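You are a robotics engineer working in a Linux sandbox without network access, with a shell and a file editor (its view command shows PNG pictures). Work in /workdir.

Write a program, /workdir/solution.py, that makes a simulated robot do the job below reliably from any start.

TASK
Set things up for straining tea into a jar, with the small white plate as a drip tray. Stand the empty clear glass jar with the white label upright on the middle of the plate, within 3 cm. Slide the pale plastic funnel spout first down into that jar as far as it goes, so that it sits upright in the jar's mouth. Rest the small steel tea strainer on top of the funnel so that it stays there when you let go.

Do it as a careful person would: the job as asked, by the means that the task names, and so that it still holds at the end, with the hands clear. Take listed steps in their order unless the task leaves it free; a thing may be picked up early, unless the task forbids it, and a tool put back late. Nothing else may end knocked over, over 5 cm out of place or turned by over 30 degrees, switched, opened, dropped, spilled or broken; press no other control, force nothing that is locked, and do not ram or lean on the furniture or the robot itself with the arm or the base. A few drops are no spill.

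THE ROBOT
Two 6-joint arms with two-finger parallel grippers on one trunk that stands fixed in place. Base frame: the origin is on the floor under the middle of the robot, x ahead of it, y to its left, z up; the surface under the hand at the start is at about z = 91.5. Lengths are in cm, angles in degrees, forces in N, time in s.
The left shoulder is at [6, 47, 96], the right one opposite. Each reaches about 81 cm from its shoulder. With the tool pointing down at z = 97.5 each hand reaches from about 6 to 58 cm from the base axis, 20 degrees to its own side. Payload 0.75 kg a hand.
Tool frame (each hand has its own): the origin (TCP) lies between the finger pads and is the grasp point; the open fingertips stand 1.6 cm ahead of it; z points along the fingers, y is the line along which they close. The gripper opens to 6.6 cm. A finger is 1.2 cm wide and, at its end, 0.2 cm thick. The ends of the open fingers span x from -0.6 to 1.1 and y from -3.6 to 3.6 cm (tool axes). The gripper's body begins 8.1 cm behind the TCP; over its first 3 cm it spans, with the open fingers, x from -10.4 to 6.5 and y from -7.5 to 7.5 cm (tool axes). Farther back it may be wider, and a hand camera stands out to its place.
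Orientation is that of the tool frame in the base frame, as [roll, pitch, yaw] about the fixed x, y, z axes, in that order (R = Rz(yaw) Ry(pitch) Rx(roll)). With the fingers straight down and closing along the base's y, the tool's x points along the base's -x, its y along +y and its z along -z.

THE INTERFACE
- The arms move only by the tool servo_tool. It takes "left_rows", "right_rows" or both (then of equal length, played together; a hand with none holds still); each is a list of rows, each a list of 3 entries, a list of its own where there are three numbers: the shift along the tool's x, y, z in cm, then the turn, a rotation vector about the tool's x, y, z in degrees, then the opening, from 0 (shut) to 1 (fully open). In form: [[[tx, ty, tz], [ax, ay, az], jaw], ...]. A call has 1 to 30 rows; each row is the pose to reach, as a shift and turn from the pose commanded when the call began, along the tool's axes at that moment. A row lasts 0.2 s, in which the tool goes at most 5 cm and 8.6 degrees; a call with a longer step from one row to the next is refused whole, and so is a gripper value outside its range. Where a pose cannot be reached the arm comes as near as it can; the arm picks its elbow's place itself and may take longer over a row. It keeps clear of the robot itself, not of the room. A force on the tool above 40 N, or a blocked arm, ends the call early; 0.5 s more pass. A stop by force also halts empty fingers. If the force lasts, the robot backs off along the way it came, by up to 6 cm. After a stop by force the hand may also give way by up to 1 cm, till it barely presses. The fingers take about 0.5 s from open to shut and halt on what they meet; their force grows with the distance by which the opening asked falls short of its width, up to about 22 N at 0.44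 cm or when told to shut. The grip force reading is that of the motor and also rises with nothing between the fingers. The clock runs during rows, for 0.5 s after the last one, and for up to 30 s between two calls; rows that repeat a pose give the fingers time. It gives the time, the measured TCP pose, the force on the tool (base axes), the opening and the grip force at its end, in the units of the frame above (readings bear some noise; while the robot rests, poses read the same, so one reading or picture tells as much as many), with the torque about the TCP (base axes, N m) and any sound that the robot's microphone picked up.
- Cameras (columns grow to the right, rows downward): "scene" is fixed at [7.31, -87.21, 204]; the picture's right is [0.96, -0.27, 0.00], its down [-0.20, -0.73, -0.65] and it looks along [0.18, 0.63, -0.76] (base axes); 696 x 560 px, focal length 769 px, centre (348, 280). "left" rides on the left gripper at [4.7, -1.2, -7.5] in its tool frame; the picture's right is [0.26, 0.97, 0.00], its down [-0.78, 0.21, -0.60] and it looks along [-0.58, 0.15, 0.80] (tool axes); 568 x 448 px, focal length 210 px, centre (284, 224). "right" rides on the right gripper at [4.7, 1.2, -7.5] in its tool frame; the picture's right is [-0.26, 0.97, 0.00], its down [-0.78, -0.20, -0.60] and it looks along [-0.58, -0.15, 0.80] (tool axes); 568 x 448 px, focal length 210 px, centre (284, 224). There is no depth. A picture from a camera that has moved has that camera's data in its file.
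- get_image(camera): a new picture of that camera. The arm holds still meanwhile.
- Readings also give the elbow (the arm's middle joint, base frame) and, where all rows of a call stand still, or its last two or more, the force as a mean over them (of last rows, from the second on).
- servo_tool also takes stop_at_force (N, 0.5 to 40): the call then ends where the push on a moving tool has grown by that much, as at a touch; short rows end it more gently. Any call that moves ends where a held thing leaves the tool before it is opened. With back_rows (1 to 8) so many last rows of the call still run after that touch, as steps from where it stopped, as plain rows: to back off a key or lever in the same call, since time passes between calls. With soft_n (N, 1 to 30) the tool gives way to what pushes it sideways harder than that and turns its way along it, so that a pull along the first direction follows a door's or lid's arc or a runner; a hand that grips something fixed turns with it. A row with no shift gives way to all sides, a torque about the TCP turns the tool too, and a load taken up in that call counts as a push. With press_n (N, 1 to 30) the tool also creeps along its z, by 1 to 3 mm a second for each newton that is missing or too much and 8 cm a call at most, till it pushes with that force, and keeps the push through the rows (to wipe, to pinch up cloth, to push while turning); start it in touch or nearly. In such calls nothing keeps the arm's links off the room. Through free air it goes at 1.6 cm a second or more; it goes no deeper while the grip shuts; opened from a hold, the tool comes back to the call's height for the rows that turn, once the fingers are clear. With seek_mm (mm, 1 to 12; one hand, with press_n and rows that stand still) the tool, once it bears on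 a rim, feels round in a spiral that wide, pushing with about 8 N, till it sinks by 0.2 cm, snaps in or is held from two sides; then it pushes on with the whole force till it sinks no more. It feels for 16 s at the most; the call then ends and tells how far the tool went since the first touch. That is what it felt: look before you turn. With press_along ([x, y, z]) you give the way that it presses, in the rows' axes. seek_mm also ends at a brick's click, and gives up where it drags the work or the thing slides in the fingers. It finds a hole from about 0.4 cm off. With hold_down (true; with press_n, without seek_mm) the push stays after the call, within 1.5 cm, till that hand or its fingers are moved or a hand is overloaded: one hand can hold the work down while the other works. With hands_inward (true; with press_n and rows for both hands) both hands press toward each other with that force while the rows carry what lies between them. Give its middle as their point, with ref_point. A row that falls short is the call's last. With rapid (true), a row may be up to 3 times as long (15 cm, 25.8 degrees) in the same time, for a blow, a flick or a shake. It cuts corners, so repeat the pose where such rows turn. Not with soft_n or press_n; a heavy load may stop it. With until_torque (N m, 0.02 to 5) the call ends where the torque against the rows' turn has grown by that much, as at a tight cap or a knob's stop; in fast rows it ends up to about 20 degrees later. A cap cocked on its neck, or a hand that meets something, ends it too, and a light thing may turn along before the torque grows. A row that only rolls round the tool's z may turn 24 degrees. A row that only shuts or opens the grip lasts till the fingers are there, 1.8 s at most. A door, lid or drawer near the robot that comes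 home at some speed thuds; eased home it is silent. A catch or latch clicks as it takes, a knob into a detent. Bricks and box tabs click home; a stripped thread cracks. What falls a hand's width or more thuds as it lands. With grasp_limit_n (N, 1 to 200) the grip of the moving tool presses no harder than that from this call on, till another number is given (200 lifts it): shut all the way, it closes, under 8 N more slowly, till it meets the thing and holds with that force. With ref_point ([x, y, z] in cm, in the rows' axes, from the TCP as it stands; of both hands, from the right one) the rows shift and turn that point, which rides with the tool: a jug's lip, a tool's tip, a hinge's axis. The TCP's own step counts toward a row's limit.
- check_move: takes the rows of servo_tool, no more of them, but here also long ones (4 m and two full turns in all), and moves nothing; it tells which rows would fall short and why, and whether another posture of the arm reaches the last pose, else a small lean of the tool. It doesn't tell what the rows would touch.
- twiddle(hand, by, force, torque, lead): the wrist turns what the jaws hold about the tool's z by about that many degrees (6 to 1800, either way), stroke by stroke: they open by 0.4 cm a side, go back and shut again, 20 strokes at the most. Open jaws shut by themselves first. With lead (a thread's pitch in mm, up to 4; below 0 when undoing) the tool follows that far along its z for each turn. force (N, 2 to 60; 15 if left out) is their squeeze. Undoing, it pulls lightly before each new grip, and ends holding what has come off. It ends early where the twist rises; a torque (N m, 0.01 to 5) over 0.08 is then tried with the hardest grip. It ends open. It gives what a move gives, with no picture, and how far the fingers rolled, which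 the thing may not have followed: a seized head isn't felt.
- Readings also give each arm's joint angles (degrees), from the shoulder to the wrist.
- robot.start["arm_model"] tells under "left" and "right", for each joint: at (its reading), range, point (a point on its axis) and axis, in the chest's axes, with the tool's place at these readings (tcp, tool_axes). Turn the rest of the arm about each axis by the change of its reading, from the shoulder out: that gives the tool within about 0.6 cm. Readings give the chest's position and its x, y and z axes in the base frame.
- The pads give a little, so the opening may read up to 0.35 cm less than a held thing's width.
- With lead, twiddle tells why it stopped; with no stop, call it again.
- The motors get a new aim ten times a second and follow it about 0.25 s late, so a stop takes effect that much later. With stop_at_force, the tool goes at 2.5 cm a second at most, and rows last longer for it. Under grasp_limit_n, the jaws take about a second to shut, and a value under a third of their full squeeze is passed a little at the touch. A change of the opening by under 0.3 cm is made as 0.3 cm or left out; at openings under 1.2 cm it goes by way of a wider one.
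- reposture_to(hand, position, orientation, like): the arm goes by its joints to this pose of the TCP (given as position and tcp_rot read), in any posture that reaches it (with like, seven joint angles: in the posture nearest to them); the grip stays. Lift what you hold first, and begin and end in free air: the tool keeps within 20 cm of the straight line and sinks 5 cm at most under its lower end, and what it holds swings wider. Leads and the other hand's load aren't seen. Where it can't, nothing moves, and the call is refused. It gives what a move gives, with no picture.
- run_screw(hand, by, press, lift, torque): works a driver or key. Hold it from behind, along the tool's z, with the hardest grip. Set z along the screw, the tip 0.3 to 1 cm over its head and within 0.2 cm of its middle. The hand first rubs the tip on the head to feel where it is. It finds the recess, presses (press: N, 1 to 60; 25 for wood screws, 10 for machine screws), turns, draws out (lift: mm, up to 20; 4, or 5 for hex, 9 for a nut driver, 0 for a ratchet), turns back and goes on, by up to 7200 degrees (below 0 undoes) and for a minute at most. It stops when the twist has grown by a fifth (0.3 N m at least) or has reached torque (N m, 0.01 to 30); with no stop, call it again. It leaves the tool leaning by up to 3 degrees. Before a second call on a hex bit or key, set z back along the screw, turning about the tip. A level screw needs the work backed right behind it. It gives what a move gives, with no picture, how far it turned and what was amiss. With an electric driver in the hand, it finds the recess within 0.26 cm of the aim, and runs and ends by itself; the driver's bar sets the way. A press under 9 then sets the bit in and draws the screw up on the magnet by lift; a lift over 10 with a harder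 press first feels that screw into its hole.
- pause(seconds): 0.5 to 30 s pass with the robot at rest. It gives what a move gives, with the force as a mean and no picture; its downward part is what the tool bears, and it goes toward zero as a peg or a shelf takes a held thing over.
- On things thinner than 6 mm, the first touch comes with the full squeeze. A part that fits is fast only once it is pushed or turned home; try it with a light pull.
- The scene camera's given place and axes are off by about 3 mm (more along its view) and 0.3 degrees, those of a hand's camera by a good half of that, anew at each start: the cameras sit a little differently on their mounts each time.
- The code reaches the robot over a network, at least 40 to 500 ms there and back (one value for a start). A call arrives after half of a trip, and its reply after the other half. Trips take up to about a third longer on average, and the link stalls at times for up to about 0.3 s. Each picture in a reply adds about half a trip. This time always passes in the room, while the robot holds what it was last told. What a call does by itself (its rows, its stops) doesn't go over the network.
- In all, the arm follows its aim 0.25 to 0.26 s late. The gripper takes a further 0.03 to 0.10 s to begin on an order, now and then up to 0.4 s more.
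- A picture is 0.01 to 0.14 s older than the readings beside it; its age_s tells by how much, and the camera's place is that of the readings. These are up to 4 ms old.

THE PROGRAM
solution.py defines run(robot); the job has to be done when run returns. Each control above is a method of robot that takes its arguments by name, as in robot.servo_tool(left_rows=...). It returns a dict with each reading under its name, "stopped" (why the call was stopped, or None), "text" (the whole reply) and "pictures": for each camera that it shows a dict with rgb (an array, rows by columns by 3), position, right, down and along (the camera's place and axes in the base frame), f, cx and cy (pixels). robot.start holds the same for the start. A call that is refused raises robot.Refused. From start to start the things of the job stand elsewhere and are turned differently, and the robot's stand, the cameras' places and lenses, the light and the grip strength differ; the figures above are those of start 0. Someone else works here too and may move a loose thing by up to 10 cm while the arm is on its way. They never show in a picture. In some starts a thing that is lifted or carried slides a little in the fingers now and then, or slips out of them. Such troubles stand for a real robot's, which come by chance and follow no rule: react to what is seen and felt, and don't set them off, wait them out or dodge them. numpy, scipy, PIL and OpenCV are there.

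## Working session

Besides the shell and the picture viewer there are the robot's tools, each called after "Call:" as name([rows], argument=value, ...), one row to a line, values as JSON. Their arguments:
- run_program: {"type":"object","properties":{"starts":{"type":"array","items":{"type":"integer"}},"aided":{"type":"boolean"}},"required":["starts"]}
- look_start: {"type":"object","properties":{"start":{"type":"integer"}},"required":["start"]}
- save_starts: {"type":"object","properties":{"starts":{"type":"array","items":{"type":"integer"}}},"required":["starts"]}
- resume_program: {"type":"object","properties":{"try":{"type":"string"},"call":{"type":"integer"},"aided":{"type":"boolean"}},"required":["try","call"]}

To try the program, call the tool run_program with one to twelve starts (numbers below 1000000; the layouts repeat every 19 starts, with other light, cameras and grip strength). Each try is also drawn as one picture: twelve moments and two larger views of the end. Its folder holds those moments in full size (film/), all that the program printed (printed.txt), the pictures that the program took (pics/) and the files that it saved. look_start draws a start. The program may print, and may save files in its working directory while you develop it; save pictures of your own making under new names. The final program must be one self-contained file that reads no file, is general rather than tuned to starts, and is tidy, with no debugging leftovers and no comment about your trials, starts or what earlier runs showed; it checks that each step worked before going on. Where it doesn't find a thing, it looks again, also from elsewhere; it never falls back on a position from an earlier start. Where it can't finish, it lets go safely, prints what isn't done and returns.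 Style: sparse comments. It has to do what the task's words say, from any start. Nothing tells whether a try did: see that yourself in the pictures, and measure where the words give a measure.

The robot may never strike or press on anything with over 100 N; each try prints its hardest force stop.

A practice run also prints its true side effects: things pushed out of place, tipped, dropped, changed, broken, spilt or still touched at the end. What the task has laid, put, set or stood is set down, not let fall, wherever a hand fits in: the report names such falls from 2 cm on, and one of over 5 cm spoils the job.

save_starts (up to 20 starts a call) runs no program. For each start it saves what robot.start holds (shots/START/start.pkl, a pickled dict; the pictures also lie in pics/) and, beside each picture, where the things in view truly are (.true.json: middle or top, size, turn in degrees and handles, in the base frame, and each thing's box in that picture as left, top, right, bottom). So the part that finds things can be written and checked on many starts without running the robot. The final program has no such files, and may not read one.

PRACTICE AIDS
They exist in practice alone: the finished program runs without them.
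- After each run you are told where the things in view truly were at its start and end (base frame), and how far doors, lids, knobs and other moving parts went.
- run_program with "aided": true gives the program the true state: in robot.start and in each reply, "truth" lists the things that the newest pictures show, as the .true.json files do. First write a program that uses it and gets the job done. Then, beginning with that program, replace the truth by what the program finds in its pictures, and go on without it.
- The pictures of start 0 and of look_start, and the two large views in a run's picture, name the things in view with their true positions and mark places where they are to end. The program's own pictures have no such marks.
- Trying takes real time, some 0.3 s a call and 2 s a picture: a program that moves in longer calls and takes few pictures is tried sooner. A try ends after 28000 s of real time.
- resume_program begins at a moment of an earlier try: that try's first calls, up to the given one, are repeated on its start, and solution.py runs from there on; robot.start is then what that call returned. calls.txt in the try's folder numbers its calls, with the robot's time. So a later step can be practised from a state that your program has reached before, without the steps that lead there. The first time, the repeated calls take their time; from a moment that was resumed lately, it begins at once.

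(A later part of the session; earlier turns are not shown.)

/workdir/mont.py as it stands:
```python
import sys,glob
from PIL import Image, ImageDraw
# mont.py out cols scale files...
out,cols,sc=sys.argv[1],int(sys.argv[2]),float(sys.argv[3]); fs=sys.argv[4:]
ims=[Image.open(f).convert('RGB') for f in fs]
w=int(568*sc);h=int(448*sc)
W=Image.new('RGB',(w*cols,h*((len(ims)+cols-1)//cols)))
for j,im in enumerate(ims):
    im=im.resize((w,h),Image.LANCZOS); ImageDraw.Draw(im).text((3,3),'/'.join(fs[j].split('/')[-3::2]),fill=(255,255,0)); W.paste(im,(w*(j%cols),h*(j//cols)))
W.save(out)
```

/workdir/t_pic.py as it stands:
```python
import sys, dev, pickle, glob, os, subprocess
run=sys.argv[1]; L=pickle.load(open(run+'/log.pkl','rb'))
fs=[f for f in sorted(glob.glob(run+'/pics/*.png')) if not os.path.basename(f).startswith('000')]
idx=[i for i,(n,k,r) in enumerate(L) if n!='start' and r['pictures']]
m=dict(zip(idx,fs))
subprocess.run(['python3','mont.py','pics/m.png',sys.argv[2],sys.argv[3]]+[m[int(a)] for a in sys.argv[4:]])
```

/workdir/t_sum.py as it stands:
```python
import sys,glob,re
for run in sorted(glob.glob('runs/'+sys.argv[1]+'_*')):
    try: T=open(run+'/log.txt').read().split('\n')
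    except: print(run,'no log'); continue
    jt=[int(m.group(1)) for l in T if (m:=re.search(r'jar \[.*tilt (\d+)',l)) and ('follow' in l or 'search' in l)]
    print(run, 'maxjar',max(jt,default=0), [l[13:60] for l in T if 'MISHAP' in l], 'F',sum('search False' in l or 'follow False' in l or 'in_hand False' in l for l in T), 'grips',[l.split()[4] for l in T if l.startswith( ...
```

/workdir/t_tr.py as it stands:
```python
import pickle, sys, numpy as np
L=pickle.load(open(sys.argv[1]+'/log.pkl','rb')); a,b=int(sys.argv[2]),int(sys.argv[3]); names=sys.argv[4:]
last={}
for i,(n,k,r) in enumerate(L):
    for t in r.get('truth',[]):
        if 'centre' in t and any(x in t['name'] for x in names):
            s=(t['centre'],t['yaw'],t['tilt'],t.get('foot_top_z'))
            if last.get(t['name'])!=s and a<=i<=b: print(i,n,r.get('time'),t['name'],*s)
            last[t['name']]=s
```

Call:
run_program(starts=[35,22,23,24,25,26,27], aided=true)

```text
start 35: the program ran to its end; ended at 244 s after 113 calls; force stops 0; side effects: none; picture: runs/016_start35/film.png
truly, at the start (base frame, cm): glass jar middle [41.4, 21.4, 96.7], turned 15.0 degrees; side plate middle [36.0, 5.0, 92.0], turned -90.0 degrees; funnel middle [41.0, -13.0, 99.0], turned -90.0 degrees; glass jar top [41.4, 21.4, 91.4], turned 15.0 degrees; tea strainer middle [29.2, 28.3, 93.4], turned 100.0 degrees; blender plug middle [51.2, 10.7, 92.7], turned -58.0 degrees; tomato middle [65.7, 19.0, 112.0], turned 61.0 degrees; scouring sponge middle [48.0, 36.0, 92.4]; tomato middle [66.0, 25.2, 112.2], turned 9.0 degrees; tomato middle [55.4, 32.4, 95.4], turned 110.0 degrees; lime middle [59.6, 26.2, 96.0], turned -89.0 degrees; cooling rack middle [62.8, -59.7, 95.7],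 turned -90.0 degrees; apricot middle [54.3, 36.6, 94.9], turned -90.0 degrees; rye loaf middle [65.0, -59.6, 103.0]; salt lid middle [57.8, -6.2, 104.8], turned -142.0 degrees; courgette middle [63.1, 18.2, 95.0], turned -90.0 degrees
truly, at the end (base frame, cm): glass jar middle [35.6, 4.7, 97.3], turned 20.0 degrees; side plate middle [36.0, 5.0, 92.0], turned -90.0 degrees; funnel middle [35.6, 4.6, 99.6], turned -87.0 degrees; glass jar top [35.6, 4.7, 92.0], turned 20.0 degrees; tea strainer middle [32.0, 7.0, 106.5], turned -30.0 degrees; rear right ring knob middle [26.4, -61.8, 81.2], turned to 0.0 degrees (shut 0.0, open 180.0); rear left ring knob middle [26.4, -54.6, 81.2], turned to 0.0 degrees (shut 0.0, open 180.0); oven heat knob middle [26.4, -69.0, 81.2], turned to 0.0 degrees (shut 0.0, open 220.0); front right ring knob middle [26.4, -47.4, 81.2], turned to 0.0 degrees (shut 0.0, open 180.0); oven lamp knob middle [26.4, -76.2, 81.2], turned to 0.0 degrees (shut 0.0, open 60.0); front left ring knob middle [26.4, -40.2, 81.2], turned to 0.0 degrees (shut 0.0, open 180.0); teapot lid middle [52.8, 76.6, 92.5], turned -80.0 degrees; scouring sponge middle [48.0, 36.0, 92.4]; cutlery drawer middle [46.1, 50.2, 77.5], slid to 0.0 (shut 0.0, open 37.0)
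truly, parts that move: cutlery drawer slides from 0 (shut) to 370 (open) mm: 0 at the start, 0 to 0 on the way, 0 at the end; front left ring knob turns from 0 (shut) to 180 (open) degrees: 0 at the start, 0 to 0 on the way, 0 at the end; front right ring knob turns from 0 (shut) to 180 (open) degrees: 0 at the start, 0 to 0 on the way, 0 at the end; utensil drawer slides from 0 (shut) to 370 (open) mm: 0 at the start, 0 to 0 on the way, 0 at the end; blender button slides from 0 (shut) to 2 (open) mm: -0 at the start, -0 to -0 on the way, -0 at the end; rear left ring knob turns from 0 (shut) to 180 (open) degrees: 0 at the start, 0 to 0 on the way, 0 at the end; rear right ring knob turns from 0 (shut) to 180 (open) degrees: 0 at the start, 0 to 0 on the way, 0 at the end; oven heat knob turns from 0 (shut) to 220 (open) degrees: 0 at the start, 0 to 0 on the way, 0 at the end
tilts [0, 0, 2, 13]

start 22: the program ran to its end; ended at 309 s after 117 calls; force stops 0; side effects: none; picture: runs/016_start22/film.png
truly, at the start (base frame, cm): glass jar middle [47.9, 24.2, 96.7], turned -84.0 degrees; side plate middle [41.0, 5.0, 92.0], turned -90.0 degrees; funnel middle [46.0, -13.0, 99.0], turned -90.0 degrees; glass jar top [47.9, 24.2, 91.4], turned -84.0 degrees; tea strainer middle [36.8, 26.1, 93.4], turned 92.0 degrees; front right ring knob middle [31.4, -47.4, 81.2], turned to 0.0 degrees (shut 0.0, open 180.0); front left ring knob middle [31.4, -40.2, 81.2], turned to 0.0 degrees (shut 0.0, open 180.0); rear left ring knob middle [31.4, -54.6, 81.2], turned to 0.0 degrees (shut 0.0, open 180.0); rear right ring knob middle [31.4, -61.8, 81.2], turned to 0.0 degrees (shut 0.0, open 180.0); scouring sponge middle [53.0, 36.0, 92.4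]; blender plug middle [56.2, 10.7, 92.7], turned -58.0 degrees; oven heat knob middle [31.4, -69.0, 81.2], turned to 0.0 degrees (shut 0.0, open 220.0); tomato middle [60.4, 32.4, 95.4], turned 110.0 degrees; apricot middle [59.3, 36.6, 94.9], turned -90.0 degrees; cooling rack middle [67.8, -59.7, 95.7], turned -90.0 degrees; tomato middle [70.7, 19.0, 112.0], turned 61.0 degrees
truly, at the end (base frame, cm): glass jar middle [40.7, 5.2, 97.3], turned -54.0 degrees; side plate middle [41.0, 5.0, 92.0], turned -90.0 degrees; funnel middle [40.6, 5.3, 99.6], turned -100.0 degrees; glass jar top [40.7, 5.2, 92.0], turned -54.0 degrees; tea strainer middle [37.4, 7.2, 106.7], turned -29.0 degrees; rear right ring knob middle [31.4, -61.8, 81.2], turned to 0.0 degrees (shut 0.0, open 180.0); rear left ring knob middle [31.4, -54.6, 81.2], turned to 0.0 degrees (shut 0.0, open 180.0); oven heat knob middle [31.4, -69.0, 81.2], turned to 0.0 degrees (shut 0.0, open 220.0); front right ring knob middle [31.4, -47.4, 81.2], turned to 0.0 degrees (shut 0.0, open 180.0); oven lamp knob middle [31.4, -76.2, 81.2], turned to 0.0 degrees (shut 0.0, open 60.0); front left ring knob middle [31.4, -40.2, 81.2], turned to 0.0 degrees (shut 0.0, open 180.0)
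truly, parts that move: front right ring knob turns from 0 (shut) to 180 (open) degrees: 0 at the start, 0 to 0 on the way, 0 at the end; front left ring knob turns from 0 (shut) to 180 (open) degrees: 0 at the start, 0 to 0 on the way, 0 at the end; rear left ring knob turns from 0 (shut) to 180 (open) degrees: 0 at the start, 0 to 0 on the way, 0 at the end; rear right ring knob turns from 0 (shut) to 180 (open) degrees: 0 at the start, 0 to 0 on the way, 0 at the end; oven heat knob turns from 0 (shut) to 220 (open) degrees: 0 at the start, 0 to 0 on the way, 0 at the end; oven lamp knob turns from 0 (shut) to 60 (open) degrees: 0 at the start, 0 to 0 on the way, 0 at the end; utensil drawer slides from 0 (shut) to 370 (open) mm: 0 at the start, 0 to 0 on the way, 0 at the end; blender button slides from 0 (shut) to 2 (open) mm: -0 at the start, -0 to -0 on the way, -0 at the end
tilts [0, 0, 2, 16]

start 23: the program ran to its end; ended at 262 s after 113 calls; force stops 0; side effects: none; picture: runs/016_start23/film.png
truly, at the start (base frame, cm): glass jar middle [41.7, 23.8, 96.7], turned 91.0 degrees; side plate middle [32.9, 4.9, 92.0], turned -178.0 degrees; funnel middle [41.0, -13.0, 99.0], turned -90.0 degrees; glass jar top [41.7, 23.8, 91.4], turned 91.0 degrees; tea strainer middle [29.5, 26.4, 93.4], turned 72.0 degrees; scouring sponge middle [48.0, 36.0, 92.4]; blender plug middle [51.2, 10.7, 92.7], turned -58.0 degrees; cooling rack middle [62.8, -59.7, 95.7], turned -90.0 degrees; tomato middle [55.4, 32.4, 95.4], turned 110.0 degrees; rye loaf middle [65.0, -59.6, 103.0]; apricot middle [54.3, 36.6, 94.9], turned -90.0 degrees; tomato middle [65.7, 19.0, 112.0], turned 61.0 degrees; tomato middle [66.0, 25.2, 112.2], turned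 9.0 degrees; enamel pan middle [63.1, -51.7, 94.9], turned 88.0 degrees; lime middle [59.6, 26.2, 96.0], turned -89.0 degrees; tumbler middle [41.0, -13.0, 95.6], turned -90.0 degrees
truly, at the end (base frame, cm): glass jar middle [32.7, 4.9, 97.3], turned 92.0 degrees; side plate middle [32.9, 4.9, 92.0], turned -178.0 degrees; funnel middle [32.5, 5.3, 99.6], turned -64.0 degrees; glass jar top [32.7, 4.9, 92.0], turned 92.0 degrees; tea strainer middle [28.8, 5.3, 106.7], turned -10.0 degrees; rear right ring knob middle [26.4, -61.8, 81.2], turned to 0.0 degrees (shut 0.0, open 180.0); rear left ring knob middle [26.4, -54.6, 81.2], turned to 0.0 degrees (shut 0.0, open 180.0); oven heat knob middle [26.4, -69.0, 81.2], turned to 0.0 degrees (shut 0.0, open 220.0); front right ring knob middle [26.4, -47.4, 81.2], turned to 0.0 degrees (shut 0.0, open 180.0); oven lamp knob middle [26.4, -76.2, 81.2], turned to 0.0 degrees (shut 0.0, open 60.0); front left ring knob middle [26.4, -40.2, 81.2], turned to 0.0 degrees (shut 0.0, open 180.0); scouring sponge middle [48.0, 36.0, 92.4]
truly, parts that move: cutlery drawer slides from 0 (shut) to 370 (open) mm: 0 at the start, 0 to 0 on the way, 0 at the end; front left ring knob turns from 0 (shut) to 180 (open) degrees: 0 at the start, 0 to 0 on the way, 0 at the end; front right ring knob turns from 0 (shut) to 180 (open) degrees: 0 at the start, 0 to 0 on the way, 0 at the end; utensil drawer slides from 0 (shut) to 370 (open) mm: 0 at the start, 0 to 0 on the way, 0 at the end; blender button slides from 0 (shut) to 2 (open) mm: -0 at the start, -0 to -0 on the way, -0 at the end; rear right ring knob turns from 0 (shut) to 180 (open) degrees: 0 at the start, 0 to 0 on the way, 0 at the end; rear left ring knob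 turns from 0 (shut) to 180 (open) degrees: 0 at the start, 0 to 0 on the way, 0 at the end; oven heat knob turns from 0 (shut) to 220 (open) degrees: 0 at the start, 0 to 0 on the way, 0 at the end
tilts [0, 0, 4, 17]

start 24: the program ran to its end; ended at 254 s after 118 calls; force stops 0; side effects: none; picture: runs/016_start24/film.png
truly, at the start (base frame, cm): glass jar middle [47.8, 24.0, 96.7], turned 102.0 degrees; side plate middle [38.9, 4.6, 92.0], turned 6.0 degrees; funnel middle [46.0, -13.0, 99.0], turned -90.0 degrees; glass jar top [47.8, 24.0, 91.4], turned 102.0 degrees; tea strainer middle [36.1, 31.7, 93.4], turned -103.0 degrees; front right ring knob middle [31.4, -47.4, 81.2], turned to 0.0 degrees (shut 0.0, open 180.0); front left ring knob middle [31.4, -40.2, 81.2], turned to 0.0 degrees (shut 0.0, open 180.0); rear left ring knob middle [31.4, -54.6, 81.2], turned to 0.0 degrees (shut 0.0, open 180.0); rear right ring knob middle [31.4, -61.8, 81.2], turned to 0.0 degrees (shut 0.0, open 180.0); blender plug middle [56.2, 10.7, 92.7], turned -58.0 degrees; scouring sponge middle [53.0, 36.0, 92.4]; tomato middle [60.4, 32.4, 95.4], turned 110.0 degrees; oven heat knob middle [31.4, -69.0, 81.2], turned to 0.0 degrees (shut 0.0, open 220.0); tomato middle [70.7, 19.0, 112.0], turned 61.0 degrees; apricot middle [59.3, 36.6, 94.9], turned -90.0 degrees; tomato middle [71.0, 25.2, 112.2], turned 9.0 degrees
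truly, at the end (base frame, cm): glass jar middle [38.6, 4.0, 97.3], turned 103.0 degrees; side plate middle [38.9, 4.6, 92.0], turned 6.0 degrees; funnel middle [38.4, 4.1, 99.6], turned -88.0 degrees; glass jar top [38.6, 4.0, 92.0], turned 103.0 degrees; tea strainer middle [36.2, 7.0, 106.6], turned -50.0 degrees; rear right ring knob middle [31.4, -61.8, 81.2], turned to 0.0 degrees (shut 0.0, open 180.0); rear left ring knob middle [31.4, -54.6, 81.2], turned to 0.0 degrees (shut 0.0, open 180.0); oven heat knob middle [31.4, -69.0, 81.2], turned to 0.0 degrees (shut 0.0, open 220.0); front right ring knob middle [31.4, -47.4, 81.2], turned to 0.0 degrees (shut 0.0, open 180.0); oven lamp knob middle [31.4, -76.2, 81.2], turned to 0.0 degrees (shut 0.0, open 60.0); front left ring knob middle [31.4, -40.2, 81.2], turned to 0.0 degrees (shut 0.0, open 180.0)
truly, parts that move: front right ring knob turns from 0 (shut) to 180 (open) degrees: 0 at the start, 0 to 0 on the way, 0 at the end; front left ring knob turns from 0 (shut) to 180 (open) degrees: 0 at the start, 0 to 0 on the way, 0 at the end; rear left ring knob turns from 0 (shut) to 180 (open) degrees: 0 at the start, 0 to 0 on the way, 0 at the end; rear right ring knob turns from 0 (shut) to 180 (open) degrees: 0 at the start, 0 to 0 on the way, 0 at the end; oven heat knob turns from 0 (shut) to 220 (open) degrees: 0 at the start, 0 to 0 on the way, 0 at the end; oven lamp knob turns from 0 (shut) to 60 (open) degrees: 0 at the start, 0 to 0 on the way, 0 at the end; utensil drawer slides from 0 (shut) to 370 (open) mm: 0 at the start, 0 to 0 on the way, 0 at the end; blender button slides from 0 (shut) to 2 (open) mm: -0 at the start, -0 to -0 on the way, -0 at the end
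tilts [0, 0, 2, 16]

start 25: the program ran to its end; ended at 269 s after 115 calls; force stops 0; side effects: none; picture: runs/016_start25/film.png
truly, at the start (base frame, cm): glass jar middle [45.3, 7.4, 96.7], turned 174.0 degrees; side plate middle [41.0, -10.0, 92.0], turned -90.0 degrees; funnel middle [46.0, -28.0, 99.0], turned -90.0 degrees; tea strainer middle [33.5, 17.6, 93.4], turned -93.0 degrees; tumbler middle [46.0, -28.0, 95.6], turned -90.0 degrees; salt lid middle [62.8, -21.2, 104.8], turned -142.0 degrees; salt canister middle [62.8, -21.2, 98.1], turned -142.0 degrees; teapot lid middle [57.8, 61.6, 92.5], turned -80.0 degrees; blender plug middle [56.2, -4.3, 92.7], turned -58.0 degrees; scouring sponge middle [53.0, 21.0, 92.4]
truly, at the end (base frame, cm): glass jar middle [40.8, -10.0, 97.3], turned -160.0 degrees; side plate middle [41.0, -10.0, 92.0], turned -90.0 degrees; funnel middle [40.8, -9.8, 99.6], turned -73.0 degrees; glass jar top [40.8, -10.0, 92.0], turned -160.0 degrees; tea strainer middle [38.6, -6.7, 106.7], turned -60.0 degrees; front left ring knob middle [31.4, -55.2, 81.2], turned to 0.0 degrees (shut 0.0, open 180.0); front right ring knob middle [31.4, -62.4, 81.2], turned to 0.0 degrees (shut 0.0, open 180.0); rear left ring knob middle [31.4, -69.6, 81.2], turned to 0.0 degrees (shut 0.0, open 180.0); rear right ring knob middle [31.4, -76.8, 81.2], turned to 0.0 degrees (shut 0.0, open 180.0); oven heat knob middle [31.4, -84.0, 81.2], turned to 0.0 degrees (shut 0.0, open 220.0); tumbler middle [46.0, -28.0, 95.6], turned -90.0 degrees
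truly, parts that move: front right ring knob turns from 0 (shut) to 180 (open) degrees: 0 at the start, 0 to 0 on the way, 0 at the end; front left ring knob turns from 0 (shut) to 180 (open) degrees: 0 at the start, 0 to 0 on the way, 0 at the end; rear left ring knob turns from 0 (shut) to 180 (open) degrees: 0 at the start, 0 to 0 on the way, 0 at the end; rear right ring knob turns from 0 (shut) to 180 (open) degrees: 0 at the start, 0 to 0 on the way, 0 at the end; oven heat knob turns from 0 (shut) to 220 (open) degrees: 0 at the start, 0 to 0 on the way, 0 at the end; oven lamp knob turns from 0 (shut) to 60 (open) degrees: 0 at the start, 0 to 0 on the way, 0 at the end; utensil drawer slides from 0 (shut) to 370 (open) mm: 0 at the start, 0 to 0 on the way, 0 at the end; blender button slides from 0 (shut) to 2 (open) mm: -0 at the start, -0 to -0 on the way, -0 at the end
tilts [0, 0, 2, 16]

start 26: the program ran to its end; ended at 246 s after 115 calls; force stops 0; side effects: none; picture: runs/016_start26/film.png
truly, at the start (base frame, cm): glass jar middle [46.8, 22.7, 96.7], turned 43.0 degrees; side plate middle [41.0, 5.0, 92.0], turned -90.0 degrees; funnel middle [46.0, -13.0, 99.0], turned -90.0 degrees; glass jar top [46.8, 22.7, 91.4], turned 43.0 degrees; tea strainer middle [36.0, 27.0, 93.4], turned -90.0 degrees; front right ring knob middle [31.4, -47.4, 81.2], turned to 0.0 degrees (shut 0.0, open 180.0); front left ring knob middle [31.4, -40.2, 81.2], turned to 0.0 degrees (shut 0.0, open 180.0); rear left ring knob middle [31.4, -54.6, 81.2], turned to 0.0 degrees (shut 0.0, open 180.0); rear right ring knob middle [31.4, -61.8, 81.2], turned to 0.0 degrees (shut 0.0, open 180.0); blender plug middle [56.2, 10.7, 92.7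], turned -58.0 degrees; scouring sponge middle [53.0, 36.0, 92.4]; oven heat knob middle [31.4, -69.0, 81.2], turned to 0.0 degrees (shut 0.0, open 220.0); tomato middle [60.4, 32.4, 95.4], turned 110.0 degrees; tomato middle [70.7, 19.0, 112.0], turned 61.0 degrees; tomato middle [71.0, 25.2, 112.2], turned 9.0 degrees; lime middle [64.6, 26.2, 96.0], turned -89.0 degrees
truly, at the end (base frame, cm): glass jar middle [40.8, 5.1, 97.3], turned 36.0 degrees; side plate middle [41.0, 5.0, 92.0], turned -90.0 degrees; funnel middle [41.1, 4.3, 99.7], turned -78.0 degrees; glass jar top [40.8, 5.1, 92.0], turned 36.0 degrees; tea strainer middle [39.7, 9.5, 105.8], turned -78.0 degrees; rear right ring knob middle [31.4, -61.8, 81.2], turned to 0.0 degrees (shut 0.0, open 180.0); rear left ring knob middle [31.4, -54.6, 81.2], turned to 0.0 degrees (shut 0.0, open 180.0); oven heat knob middle [31.4, -69.0, 81.2], turned to 0.0 degrees (shut 0.0, open 220.0); front right ring knob middle [31.4, -47.4, 81.2], turned to 0.0 degrees (shut 0.0, open 180.0); oven lamp knob middle [31.4, -76.2, 81.2], turned to 0.0 degrees (shut 0.0, open 60.0); front left ring knob middle [31.4, -40.2, 81.2], turned to 0.0 degrees (shut 0.0, open 180.0)
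truly, parts that move: front right ring knob turns from 0 (shut) to 180 (open) degrees: 0 at the start, 0 to 0 on the way, 0 at the end; front left ring knob turns from 0 (shut) to 180 (open) degrees: 0 at the start, 0 to 0 on the way, 0 at the end; rear left ring knob turns from 0 (shut) to 180 (open) degrees: 0 at the start, 0 to 0 on the way, 0 at the end; rear right ring knob turns from 0 (shut) to 180 (open) degrees: 0 at the start, 0 to 0 on the way, 0 at the end; oven heat knob turns from 0 (shut) to 220 (open) degrees: 0 at the start, 0 to 0 on the way, 0 at the end; oven lamp knob turns from 0 (shut) to 60 (open) degrees: 0 at the start, 0 to 0 on the way, 0 at the end; utensil drawer slides from 0 (shut) to 370 (open) mm: 0 at the start, 0 to 0 on the way, 0 at the end; blender button slides from 0 (shut) to 2 (open) mm: -0 at the start, -0 to -0 on the way, -0 at the end
tilts [0, 0, 9, 5]

start 27: the program ran to its end; ended at 287 s after 117 calls; force stops 0; side effects: none; picture: runs/016_start27/film.png
truly, at the start (base frame, cm): glass jar middle [41.9, 18.2, 96.7], turned 145.0 degrees; side plate middle [33.7, -0.6, 92.0], turned -173.0 degrees; funnel middle [41.0, -18.0, 99.0], turned -90.0 degrees; glass jar top [41.9, 18.2, 91.4], turned 145.0 degrees; tea strainer middle [28.9, 25.6, 93.4], turned -84.0 degrees; scouring sponge middle [48.0, 31.0, 92.4]; front left ring knob middle [26.4, -45.2, 81.2], turned to 0.0 degrees (shut 0.0, open 180.0); front right ring knob middle [26.4, -52.4, 81.2], turned to 0.0 degrees (shut 0.0, open 180.0); tomato middle [55.4, 27.4, 95.4], turned 110.0 degrees; blender plug middle [51.2, 5.7, 92.7], turned -58.0 degrees; tomato middle [66.0, 20.2, 112.2], turned 9.0 degrees; apricot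 middle [54.3, 31.6, 94.9], turned -90.0 degrees; tomato middle [65.7, 14.0, 112.0], turned 61.0 degrees; rear left ring knob middle [26.4, -59.6, 81.2], turned to 0.0 degrees (shut 0.0, open 180.0); lime middle [59.6, 21.2, 96.0], turned -89.0 degrees; tumbler middle [41.0, -18.0, 95.6], turned -90.0 degrees
truly, at the end (base frame, cm): glass jar middle [33.7, -0.5, 97.3], turned 140.0 degrees; side plate middle [33.7, -0.6, 92.0], turned -173.0 degrees; funnel middle [33.6, -0.3, 99.6], turned -76.0 degrees; glass jar top [33.7, -0.5, 92.0], turned 140.0 degrees; tea strainer middle [32.3, 3.1, 106.7], turned -70.0 degrees; rear left ring knob middle [26.4, -59.6, 81.2], turned to 0.0 degrees (shut 0.0, open 180.0); rear right ring knob middle [26.4, -66.8, 81.2], turned to 0.0 degrees (shut 0.0, open 180.0); front right ring knob middle [26.4, -52.4, 81.2], turned to 0.0 degrees (shut 0.0, open 180.0); oven heat knob middle [26.4, -74.0, 81.2], turned to 0.0 degrees (shut 0.0, open 220.0); front left ring knob middle [26.4, -45.2, 81.2], turned to 0.0 degrees (shut 0.0, open 180.0); oven lamp knob middle [26.4, -81.2, 81.2], turned to 0.0 degrees (shut 0.0, open 60.0); scouring sponge middle [48.0, 31.0, 92.4]; cutlery drawer middle [46.1, 45.2, 77.5], slid to 0.0 (shut 0.0, open 37.0); cooling rack middle [62.8, -64.7, 95.7], turned -90.0 degrees
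truly, parts that move: front left ring knob turns from 0 (shut) to 180 (open) degrees: 0 at the start, 0 to 0 on the way, 0 at the end; front right ring knob turns from 0 (shut) to 180 (open) degrees: 0 at the start, 0 to 0 on the way, 0 at the end; rear left ring knob turns from 0 (shut) to 180 (open) degrees: 0 at the start, 0 to 0 on the way, 0 at the end; rear right ring knob turns from 0 (shut) to 180 (open) degrees: 0 at the start, 0 to 0 on the way, 0 at the end; oven heat knob turns from 0 (shut) to 220 (open) degrees: 0 at the start, 0 to 0 on the way, 0 at the end; oven lamp knob turns from 0 (shut) to 60 (open) degrees: 0 at the start, 0 to 0 on the way, 0 at the end; utensil drawer slides from 0 (shut) to 370 (open) mm: 0 at the start, 0 to 0 on the way, 0 at the end; cutlery drawer slides from 0 (shut) to 370 (open) mm: 0 at the start, 0 to 0 on the way, 0 at the end
tilts [0, 0, 2, 16]
```

```bash
cd /workdir; python3 t_sum.py 016; tail -42 runs/016_start26/log.txt | cut -c1-170; python3 t_tr.py runs/016_start26 66 120 funnel strainer; cat t_b.py
```

```text
runs/016_start22 maxjar 0 [] F 0 grips ['0.4', '0.38', '1.48']
runs/016_start23 maxjar 0 [] F 0 grips ['0.45', '0.45', '1.68']
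runs/016_start24 maxjar 0 [] F 1 grips ['0.42', '0.45', '1.68']
runs/016_start25 maxjar 0 [] F 0 grips ['0.55', '0.34', '1.53']
runs/016_start26 maxjar 0 [] F 1 grips ['0.43', '0.36', '1.69']
runs/016_start27 maxjar 0 [] F 0 grips ['0.39', '0.33', '1.5']
runs/016_start35 maxjar 0 [] F 0 grips ['0.43', '0.46', '1.51']
  search True [0.64, 0.63, 0.63, 0.63, 0.1, 0.09] [0.46 0.18] strainer [36.14 22.2  94.61] yaw -90 up [ 0. 14.] ask 1 | d [ 0.13 -0.09 -0.05] yaw -90.0 tilt 0 2s
  follow True 0.47 [0.47] strainer [36.11 22.28 94.66] yaw -89 up [-0. 14.] ask 1 | d [ 0.04 -0.01  0.  ] yaw -90.0 tilt 0
go 89 left t184.1 n1 [35.95 30.41 97.49] err [-0.05 -0.17  0.07] slack 8.3 F [1. 2. 6.] o 4.61  
  pic 90 left 24 [ 0.31 -3.75 -0.94  0.09 -0.38 -0.25]
  search True [0.61, 0.59, 0.59, 0.59, 0.12, 0.08] [0.42 0.18] strainer [36.14 22.15 94.62] yaw -89 up [ 1. 13.] ask 1 | d [ 0.08 -0.12 -0.  ] yaw -90.0 tilt 0 2s
  follow True 0.42 [0.42] strainer [36.17 22.13 94.57] yaw -89 up [ 1. 13.] ask 1 | d [ 0.08 -0.15 -0.05] yaw -90.0 tilt 0
go 92 left t189.0 n2 [36.04 28.9  93.37] err [-0.02 -0.15 -0.04] slack 7.6 F [2. 0. 6.] o 4.61  
go 93 left t190.0 n1 [36.06 29.11 93.36] err [ 0.    0.06 -0.05] slack 7.6 F [ 2. -2.  3.] o 4.61  
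GRIP 94 left 0 1.69 29.8
go 95 left t193.3 n1 [36.19 29.08 97.36] err [ 0.18 -0.08  0.05] slack 8.7 F [ 1. -1. -9.] o 1.69  
  pic 96 left 25 [ 0.09 -3.72 -0.91  0.02 -0.42 -0.18]
  in_hand True 0.26 [0.26] 0.26 strainer [36.27 21.8  98.53] yaw -89 up [ 0. 12.] ask 2 | d [ 0.09 -0.25 -0.1 ] yaw -89.0 tilt 1
go 97 right t200.4 n1 [ 33.31  -7.03 114.02] err [ 0.3   0.01 -0.84] slack 9.8 F [ -9. -11.  -8.] o 6.59  
go 98 left t206.5 n3 [ 39.45  11.5  111.09] err [-0.03 -0.09  0.06] slack 3.0 F [-16.  14. -13.] o 1.69  
  pic 99 left 7 [ 0.09 -3.72 -0.91  0.02 -0.42 -0.18]
  in_hand True 0.25 [0.25] 0.26 strainer [ 40.56   4.28 111.76] yaw -81 up [2. 9.] ask 7 | d [ 0.41  0.33 -0.13] yaw -80.0 tilt 4
  pic 100 right 104 [ 2.91 -1.52  0.56 -0.61  0.32  0.51]
  in_hand False 0.05 [0.05 0.01] 0.15 strainer [ 40.56   4.28 111.76] yaw -81 up [2. 9.] ask 7 | d [ 0.41  0.43 -0.13] yaw -80.0 tilt 4
  follow True 0.81 [ 0.81 -0.  ] funnel [ 40.64   4.59 106.46] yaw 15 up [-0. -1.] ask 1 | d [-0.14 -0.45  0.06] yaw -78.0 tilt 1
go 102 left t213.0 n2 [ 39.41  11.   108.13] err [-0.07 -0.12 -0.17] slack 2.8 F [-14.  16. -12.] o 1.69  
  pic 103 left 21 [-1.41 -2.78 -1.24 -0.19 -1.3  -0.17]
  in_hand True 0.3 [0.3] 0.33 strainer [ 40.4    3.14 108.08] yaw -80 up [-2.  5.] ask 9 | d [ 0.19 -0.28 -0.28] yaw -79.0 tilt 12
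  pic 104 right 94 [ 2.92 -1.53  0.55 -0.59  0.32  0.5 ]
  in_hand True 0.38 [0.29 0.09 0.  ] 0.39 strainer [ 40.39   3.11 108.12] yaw -81 up [-6.  4.] ask 11 | d [ 0.11 -0.29 -0.19] yaw -79.0 tilt 12
  follow True 0.58 [ 0.15  0.43 -0.  ] funnel [ 40.72   4.93 106.5 ] yaw 15 up [-0. -1.] ask 1 | d [-0.07 -0.41  0.1 ] yaw -79.0 tilt 4
go 106 left t221.3 n2 [ 39.81  11.06 107.77] err [0.14 0.01 0.28] slack 0.9 F [-18.  18. -12.] o 1.69  
go 107 left t222.4 n1 [ 39.69  11.13 107.49] err [0.02 0.08 0.  ] slack 0.9 F [ 12. -10.  12.] o 1.69  
GRIP 108 left 0.7 4.61 0.0
go 109 left t225.7 n1 [ 39.91  11.21 111.94] err [ 0.14 -0.12 -0.76] slack 1.3 F [ 20. -20.  14.] o 4.61  
go 110 left t228.6 n1 [ 31.64  15.59 115.24] err [-0.3   0.01  0.38] slack 10.8 F [10. -9.  8.] o 6.59  
  pic 111 left 88 [-1.23 -3.49 -1.48 -0.43 -1.15  0.46]
  pic 112 right 97 [ 2.94 -1.54  0.56 -0.6   0.32  0.5 ]
  follow True 1.52 [0.56 0.47 0.49] plate [40.95  4.7  91.01] yaw -0 up [-0. -0.] ask 0 | d [-0.06 -0.3   0.01] yaw -90.0 tilt 0
  follow True 0.71 [0.24 0.3  0.17] jar [40.79  4.77 91.79] yaw 33 up [-0. -1.] ask 1 | d [-0.02 -0.41  0.19] yaw 36.0 tilt 0
  follow True 1.64 [ 0.79  0.85 -0.  ] funnel [ 40.77   4.83 106.41] yaw 15 up [-3.  8.] ask 8 | d [-0.   -0.38 -0.02] yaw -78.0 tilt 9
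  follow True 0.47 [0.31 0.16 0.  ] strainer [ 40.69   4.45 106.79] yaw -80 up [-3.  9.] ask 5 | d [ 0.12 -0.32  0.13] yaw -78.0 tilt 5
go 114 left t239.9 n1 [ 17.72  60.31 109.7 ] err [-0.28  0.31 -0.3 ] slack 5.9 F [-6. -7. -6.] o 6.59  
go 115 right t245.8 n1 [ 17.94 -59.75 109.28] err [-0.06  0.25 -0.72] slack 6.3 F [-4.  7. -6.] o 6.59  
END side plate [41.0, 5.0, 92.0] 0
END glass jar [40.8, 5.1, 97.3] 0
END funnel [41.1, 4.3, 99.7] 9
END tea strainer [39.7, 9.5, 105.8] 5
66 servo_tool 139.7 funnel [39.9, 4.1, 110.5] -76.0 7 [102.9, 118.2]
67 get_image None funnel [39.9, 4.1, 110.5] -76.0 7 [102.9, 118.1]
69 get_image None funnel [39.9, 4.0, 110.5] -76.0 7 [102.9, 118.1]
70 servo_tool 147.7 funnel [40.7, 4.9, 102.5] -77.0 1 [95.6, 109.4]
71 servo_tool 148.8 funnel [41.0, 4.9, 102.0] -78.0 1 [95.1, 108.8]
73 get_image None funnel [41.0, 4.9, 102.0] -78.0 0 [95.1, 108.8]
75 servo_tool 155.8 funnel [40.7, 5.2, 99.6] -77.0 1 [92.7, 106.6]
76 servo_tool 157.1 funnel [40.8, 5.1, 99.6] -78.0 1 [92.7, 106.5]
94 servo_tool 191.7 tea strainer [35.9, 27.0, 93.4] -89.0 1 [90.9, 95.8]
95 servo_tool 193.3 tea strainer [36.0, 26.9, 97.5] -89.0 1 [95.1, 99.9]
96 get_image None tea strainer [36.1, 26.8, 97.5] -89.0 1 [95.1, 99.9]
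97 servo_tool 200.4 tea strainer [36.2, 26.8, 97.7] -89.0 1 [95.3, 100.1]
98 servo_tool 206.5 tea strainer [39.4, 8.7, 111.1] -80.0 4 [108.1, 114.1]
100 get_image None tea strainer [39.4, 8.6, 111.1] -80.0 4 [108.1, 114.1]
102 servo_tool 213.0 funnel [40.8, 5.4, 99.6] -79.0 4 [92.5, 106.8]
102 servo_tool 213.0 tea strainer [39.4, 8.2, 107.8] -79.0 12 [103.4, 112.1]
104 get_image None tea strainer [39.5, 8.2, 107.8] -79.0 12 [103.4, 112.1]
106 servo_tool 221.3 funnel [40.8, 5.4, 99.6] -79.0 4 [92.4, 106.8]
106 servo_tool 221.3 tea strainer [40.0, 9.2, 106.9] -79.0 18 [101.7, 112.0]
107 servo_tool 222.4 funnel [40.8, 5.3, 99.6] -79.0 2 [92.5, 106.6]
107 servo_tool 222.4 tea strainer [39.9, 9.3, 106.7] -79.0 16 [101.9, 111.6]
108 servo_tool 223.8 funnel [41.1, 4.3, 99.7] -78.0 9 [92.1, 107.2]
108 servo_tool 223.8 tea strainer [39.7, 9.5, 105.8] -78.0 5 [102.6, 109.1]
import pickle, glob, numpy as np
np.set_printoptions(precision=2,suppress=True,linewidth=200)
for f in sorted(glob.glob('runs/*/log.pkl')):
    L=pickle.load(open(f,'rb')); T={}; prev=None; hist=[]
    for i,(n,k,r) in enumerate(L):
        for t in r.get('truth',[]):
            if 'centre' in t: T[t['name']]=t
        if 'left_opening' in r:
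            if prev is not None and 1.2<prev[0]<2 and r['left_opening']>3 and 'tea strainer' in prev[1] and prev[1]['tea strainer']['centre'][2]>104: hist=[prev[1]]
            prev=r['left_opening'],dict(T)
    if hist:
        def d(T):
            s,fu,j=T['tea strainer'],T['funnel'],T['glass jar']; a=np.radians(s['yaw']); h=np.array([np.cos(a),np.sin(a)])
            c=np.array(s['centre'][:2])+4.88*h-j['centre'][:2]
            return f"fwd {c@h:.2f} side {c@[-h[1],h[0]]:.2f} z {s['centre'][2]} stilt {s['tilt']} ftilt {fu['tilt']} fz {fu['centre'][2]} rel {(s['yaw']-j['yaw']+45)%90-45}"
        print(f[5:-8],d(hist[0]),'->',d(T))
```

```bash
cd /workdir && python3 t_b.py | tail -32 | cut -c1-190; python3 t_pic.py runs/016_start26 2 1.0 99 100 103 104
```

```text
009_start6 fwd 0.89 side -0.20 z 106.4 stilt 12 ftilt 4 fz 99.6 rel 3.0 -> fwd 0.89 side -0.20 z 106.4 stilt 12 ftilt 4 fz 99.6 rel 3.0
009_start7 fwd -42.16 side 2.27 z 106.8 stilt 17 ftilt 72 fz 2.6 rel 12.0 -> fwd -29.89 side -33.44 z 2.4 stilt 3 ftilt 72 fz 2.6 rel -24.0
009_start8 fwd 0.92 side 0.13 z 106.4 stilt 13 ftilt 2 fz 99.6 rel -45.0 -> fwd 0.82 side 0.15 z 106.4 stilt 12 ftilt 2 fz 99.6 rel -44.0
009_start9 fwd 0.82 side 0.08 z 106.2 stilt 8 ftilt 6 fz 99.6 rel -9.0 -> fwd 0.72 side 0.10 z 106.1 stilt 7 ftilt 7 fz 99.6 rel -9.0
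011_start1 fwd 0.48 side 0.04 z 107.0 stilt 17 ftilt 1 fz 99.6 rel 21.0 -> fwd 0.14 side -0.20 z 106.1 stilt 9 ftilt 7 fz 99.6 rel 21.0
012_start0 fwd 1.31 side 0.28 z 107.3 stilt 18 ftilt 3 fz 99.6 rel 1.0 -> fwd 0.85 side 0.17 z 106.5 stilt 13 ftilt 1 fz 99.6 rel 2.0
012_start11 fwd 1.18 side -0.24 z 107.0 stilt 16 ftilt 2 fz 99.6 rel -2.0 -> fwd 0.88 side -0.06 z 106.5 stilt 14 ftilt 1 fz 99.6 rel -1.0
012_start2 fwd 0.77 side -0.36 z 106.7 stilt 16 ftilt 4 fz 99.6 rel -1.0 -> fwd 0.87 side -0.31 z 106.7 stilt 16 ftilt 4 fz 99.6 rel 0.0
013_start13 fwd 0.99 side -0.01 z 106.9 stilt 18 ftilt 3 fz 99.6 rel -31.0 -> fwd 0.90 side 0.17 z 106.7 stilt 16 ftilt 2 fz 99.6 rel -29.0
013_start14 fwd 0.77 side -0.10 z 106.6 stilt 14 ftilt 4 fz 99.6 rel -11.0 -> fwd 0.74 side -0.05 z 106.5 stilt 14 ftilt 4 fz 99.6 rel -9.0
013_start5 fwd 1.19 side -0.10 z 107.0 stilt 17 ftilt 2 fz 99.6 rel -2.0 -> fwd 0.90 side -0.04 z 106.4 stilt 13 ftilt 2 fz 99.6 rel -2.0
013_start6 fwd 1.18 side 0.00 z 106.8 stilt 16 ftilt 1 fz 99.6 rel -5.0 -> fwd 0.67 side 0.07 z 106.5 stilt 13 ftilt 1 fz 99.6 rel -5.0
013_start8 fwd 1.13 side -0.01 z 106.7 stilt 15 ftilt 2 fz 99.6 rel 39.0 -> fwd 0.93 side 0.02 z 106.6 stilt 15 ftilt 2 fz 99.6 rel 39.0
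013_start9 fwd 0.88 side -0.10 z 106.7 stilt 16 ftilt 2 fz 99.6 rel 7.0 -> fwd 0.78 side -0.10 z 106.5 stilt 14 ftilt 1 fz 99.6 rel 7.0
014_start10 fwd 1.13 side -0.18 z 106.7 stilt 16 ftilt 2 fz 99.6 rel 20.0 -> fwd 0.98 side -0.05 z 106.5 stilt 14 ftilt 1 fz 99.6 rel 20.0
014_start12 fwd 0.92 side -0.01 z 107.2 stilt 19 ftilt 2 fz 99.6 rel -2.0 -> fwd 0.80 side -0.02 z 106.4 stilt 12 ftilt 2 fz 99.6 rel -1.0
014_start15 fwd 1.12 side 0.03 z 106.7 stilt 16 ftilt 2 fz 99.6 rel 25.0 -> fwd 0.60 side 0.19 z 106.3 stilt 10 ftilt 4 fz 99.6 rel 25.0
014_start3 fwd 1.02 side 0.08 z 106.4 stilt 12 ftilt 2 fz 99.6 rel 34.0 -> fwd 0.93 side 0.12 z 106.4 stilt 11 ftilt 3 fz 99.6 rel 35.0
014_start4 fwd 0.76 side 0.01 z 106.8 stilt 17 ftilt 3 fz 99.6 rel -38.0 -> fwd 0.62 side 0.02 z 106.7 stilt 15 ftilt 2 fz 99.6 rel -38.0
014_start7 fwd 1.13 side -0.12 z 106.8 stilt 18 ftilt 4 fz 99.6 rel 1.0 -> fwd 0.77 side -0.08 z 106.4 stilt 11 ftilt 2 fz 99.6 rel 1.0
015_start17 fwd 1.21 side -0.31 z 107.2 stilt 15 ftilt 3 fz 99.6 rel -17.0 -> fwd 0.64 side -0.22 z 106.2 stilt 9 ftilt 5 fz 99.6 rel -13.0
015_start18 fwd 0.91 side -0.06 z 106.6 stilt 14 ftilt 0 fz 99.6 rel 11.0 -> fwd 0.76 side 0.07 z 106.3 stilt 11 ftilt 3 fz 99.6 rel 11.0
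015_start20 fwd 0.80 side -0.02 z 106.9 stilt 18 ftilt 4 fz 99.6 rel 12.0 -> fwd 0.80 side -0.09 z 106.8 stilt 18 ftilt 4 fz 99.6 rel 11.0
015_start21 fwd 0.94 side 0.09 z 106.5 stilt 14 ftilt 0 fz 99.6 rel 1.0 -> fwd 0.92 side -0.01 z 106.4 stilt 13 ftilt 1 fz 99.6 rel 1.0
015_start29 fwd 0.91 side -0.30 z 106.7 stilt 17 ftilt 3 fz 99.6 rel -10.0 -> fwd 0.91 side -0.30 z 106.7 stilt 17 ftilt 3 fz 99.6 rel -10.0
016_start22 fwd 1.02 side 0.15 z 106.7 stilt 16 ftilt 2 fz 99.6 rel 25.0 -> fwd 1.02 side 0.15 z 106.7 stilt 16 ftilt 2 fz 99.6 rel 25.0
016_start23 fwd 1.27 side -0.23 z 106.8 stilt 13 ftilt 5 fz 99.6 rel -12.0 -> fwd 0.97 side -0.28 z 106.7 stilt 17 ftilt 4 fz 99.6 rel -12.0
016_start24 fwd 1.32 side 0.11 z 107.0 stilt 21 ftilt 7 fz 99.7 rel 27.0 -> fwd 1.04 side 0.09 z 106.6 stilt 16 ftilt 2 fz 99.6 rel 27.0
016_start25 fwd 0.98 side -0.30 z 106.8 stilt 17 ftilt 2 fz 99.6 rel 8.0 -> fwd 0.92 side -0.26 z 106.7 stilt 16 ftilt 2 fz 99.6 rel 10.0
016_start26 fwd 0.59 side -0.08 z 106.7 stilt 16 ftilt 2 fz 99.6 rel -25.0 -> fwd 0.35 side -0.16 z 105.8 stilt 5 ftilt 9 fz 99.7 rel -24.0
016_start27 fwd 1.24 side -0.06 z 106.8 stilt 16 ftilt 4 fz 99.6 rel -30.0 -> fwd 1.02 side -0.08 z 106.7 stilt 16 ftilt 2 fz 99.6 rel -30.0
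016_start35 fwd 0.85 side 0.05 z 106.8 stilt 18 ftilt 4 fz 99.6 rel 41.0 -> fwd 0.61 side 0.19 z 106.5 stilt 13 ftilt 2 fz 99.6 rel 40.0
```

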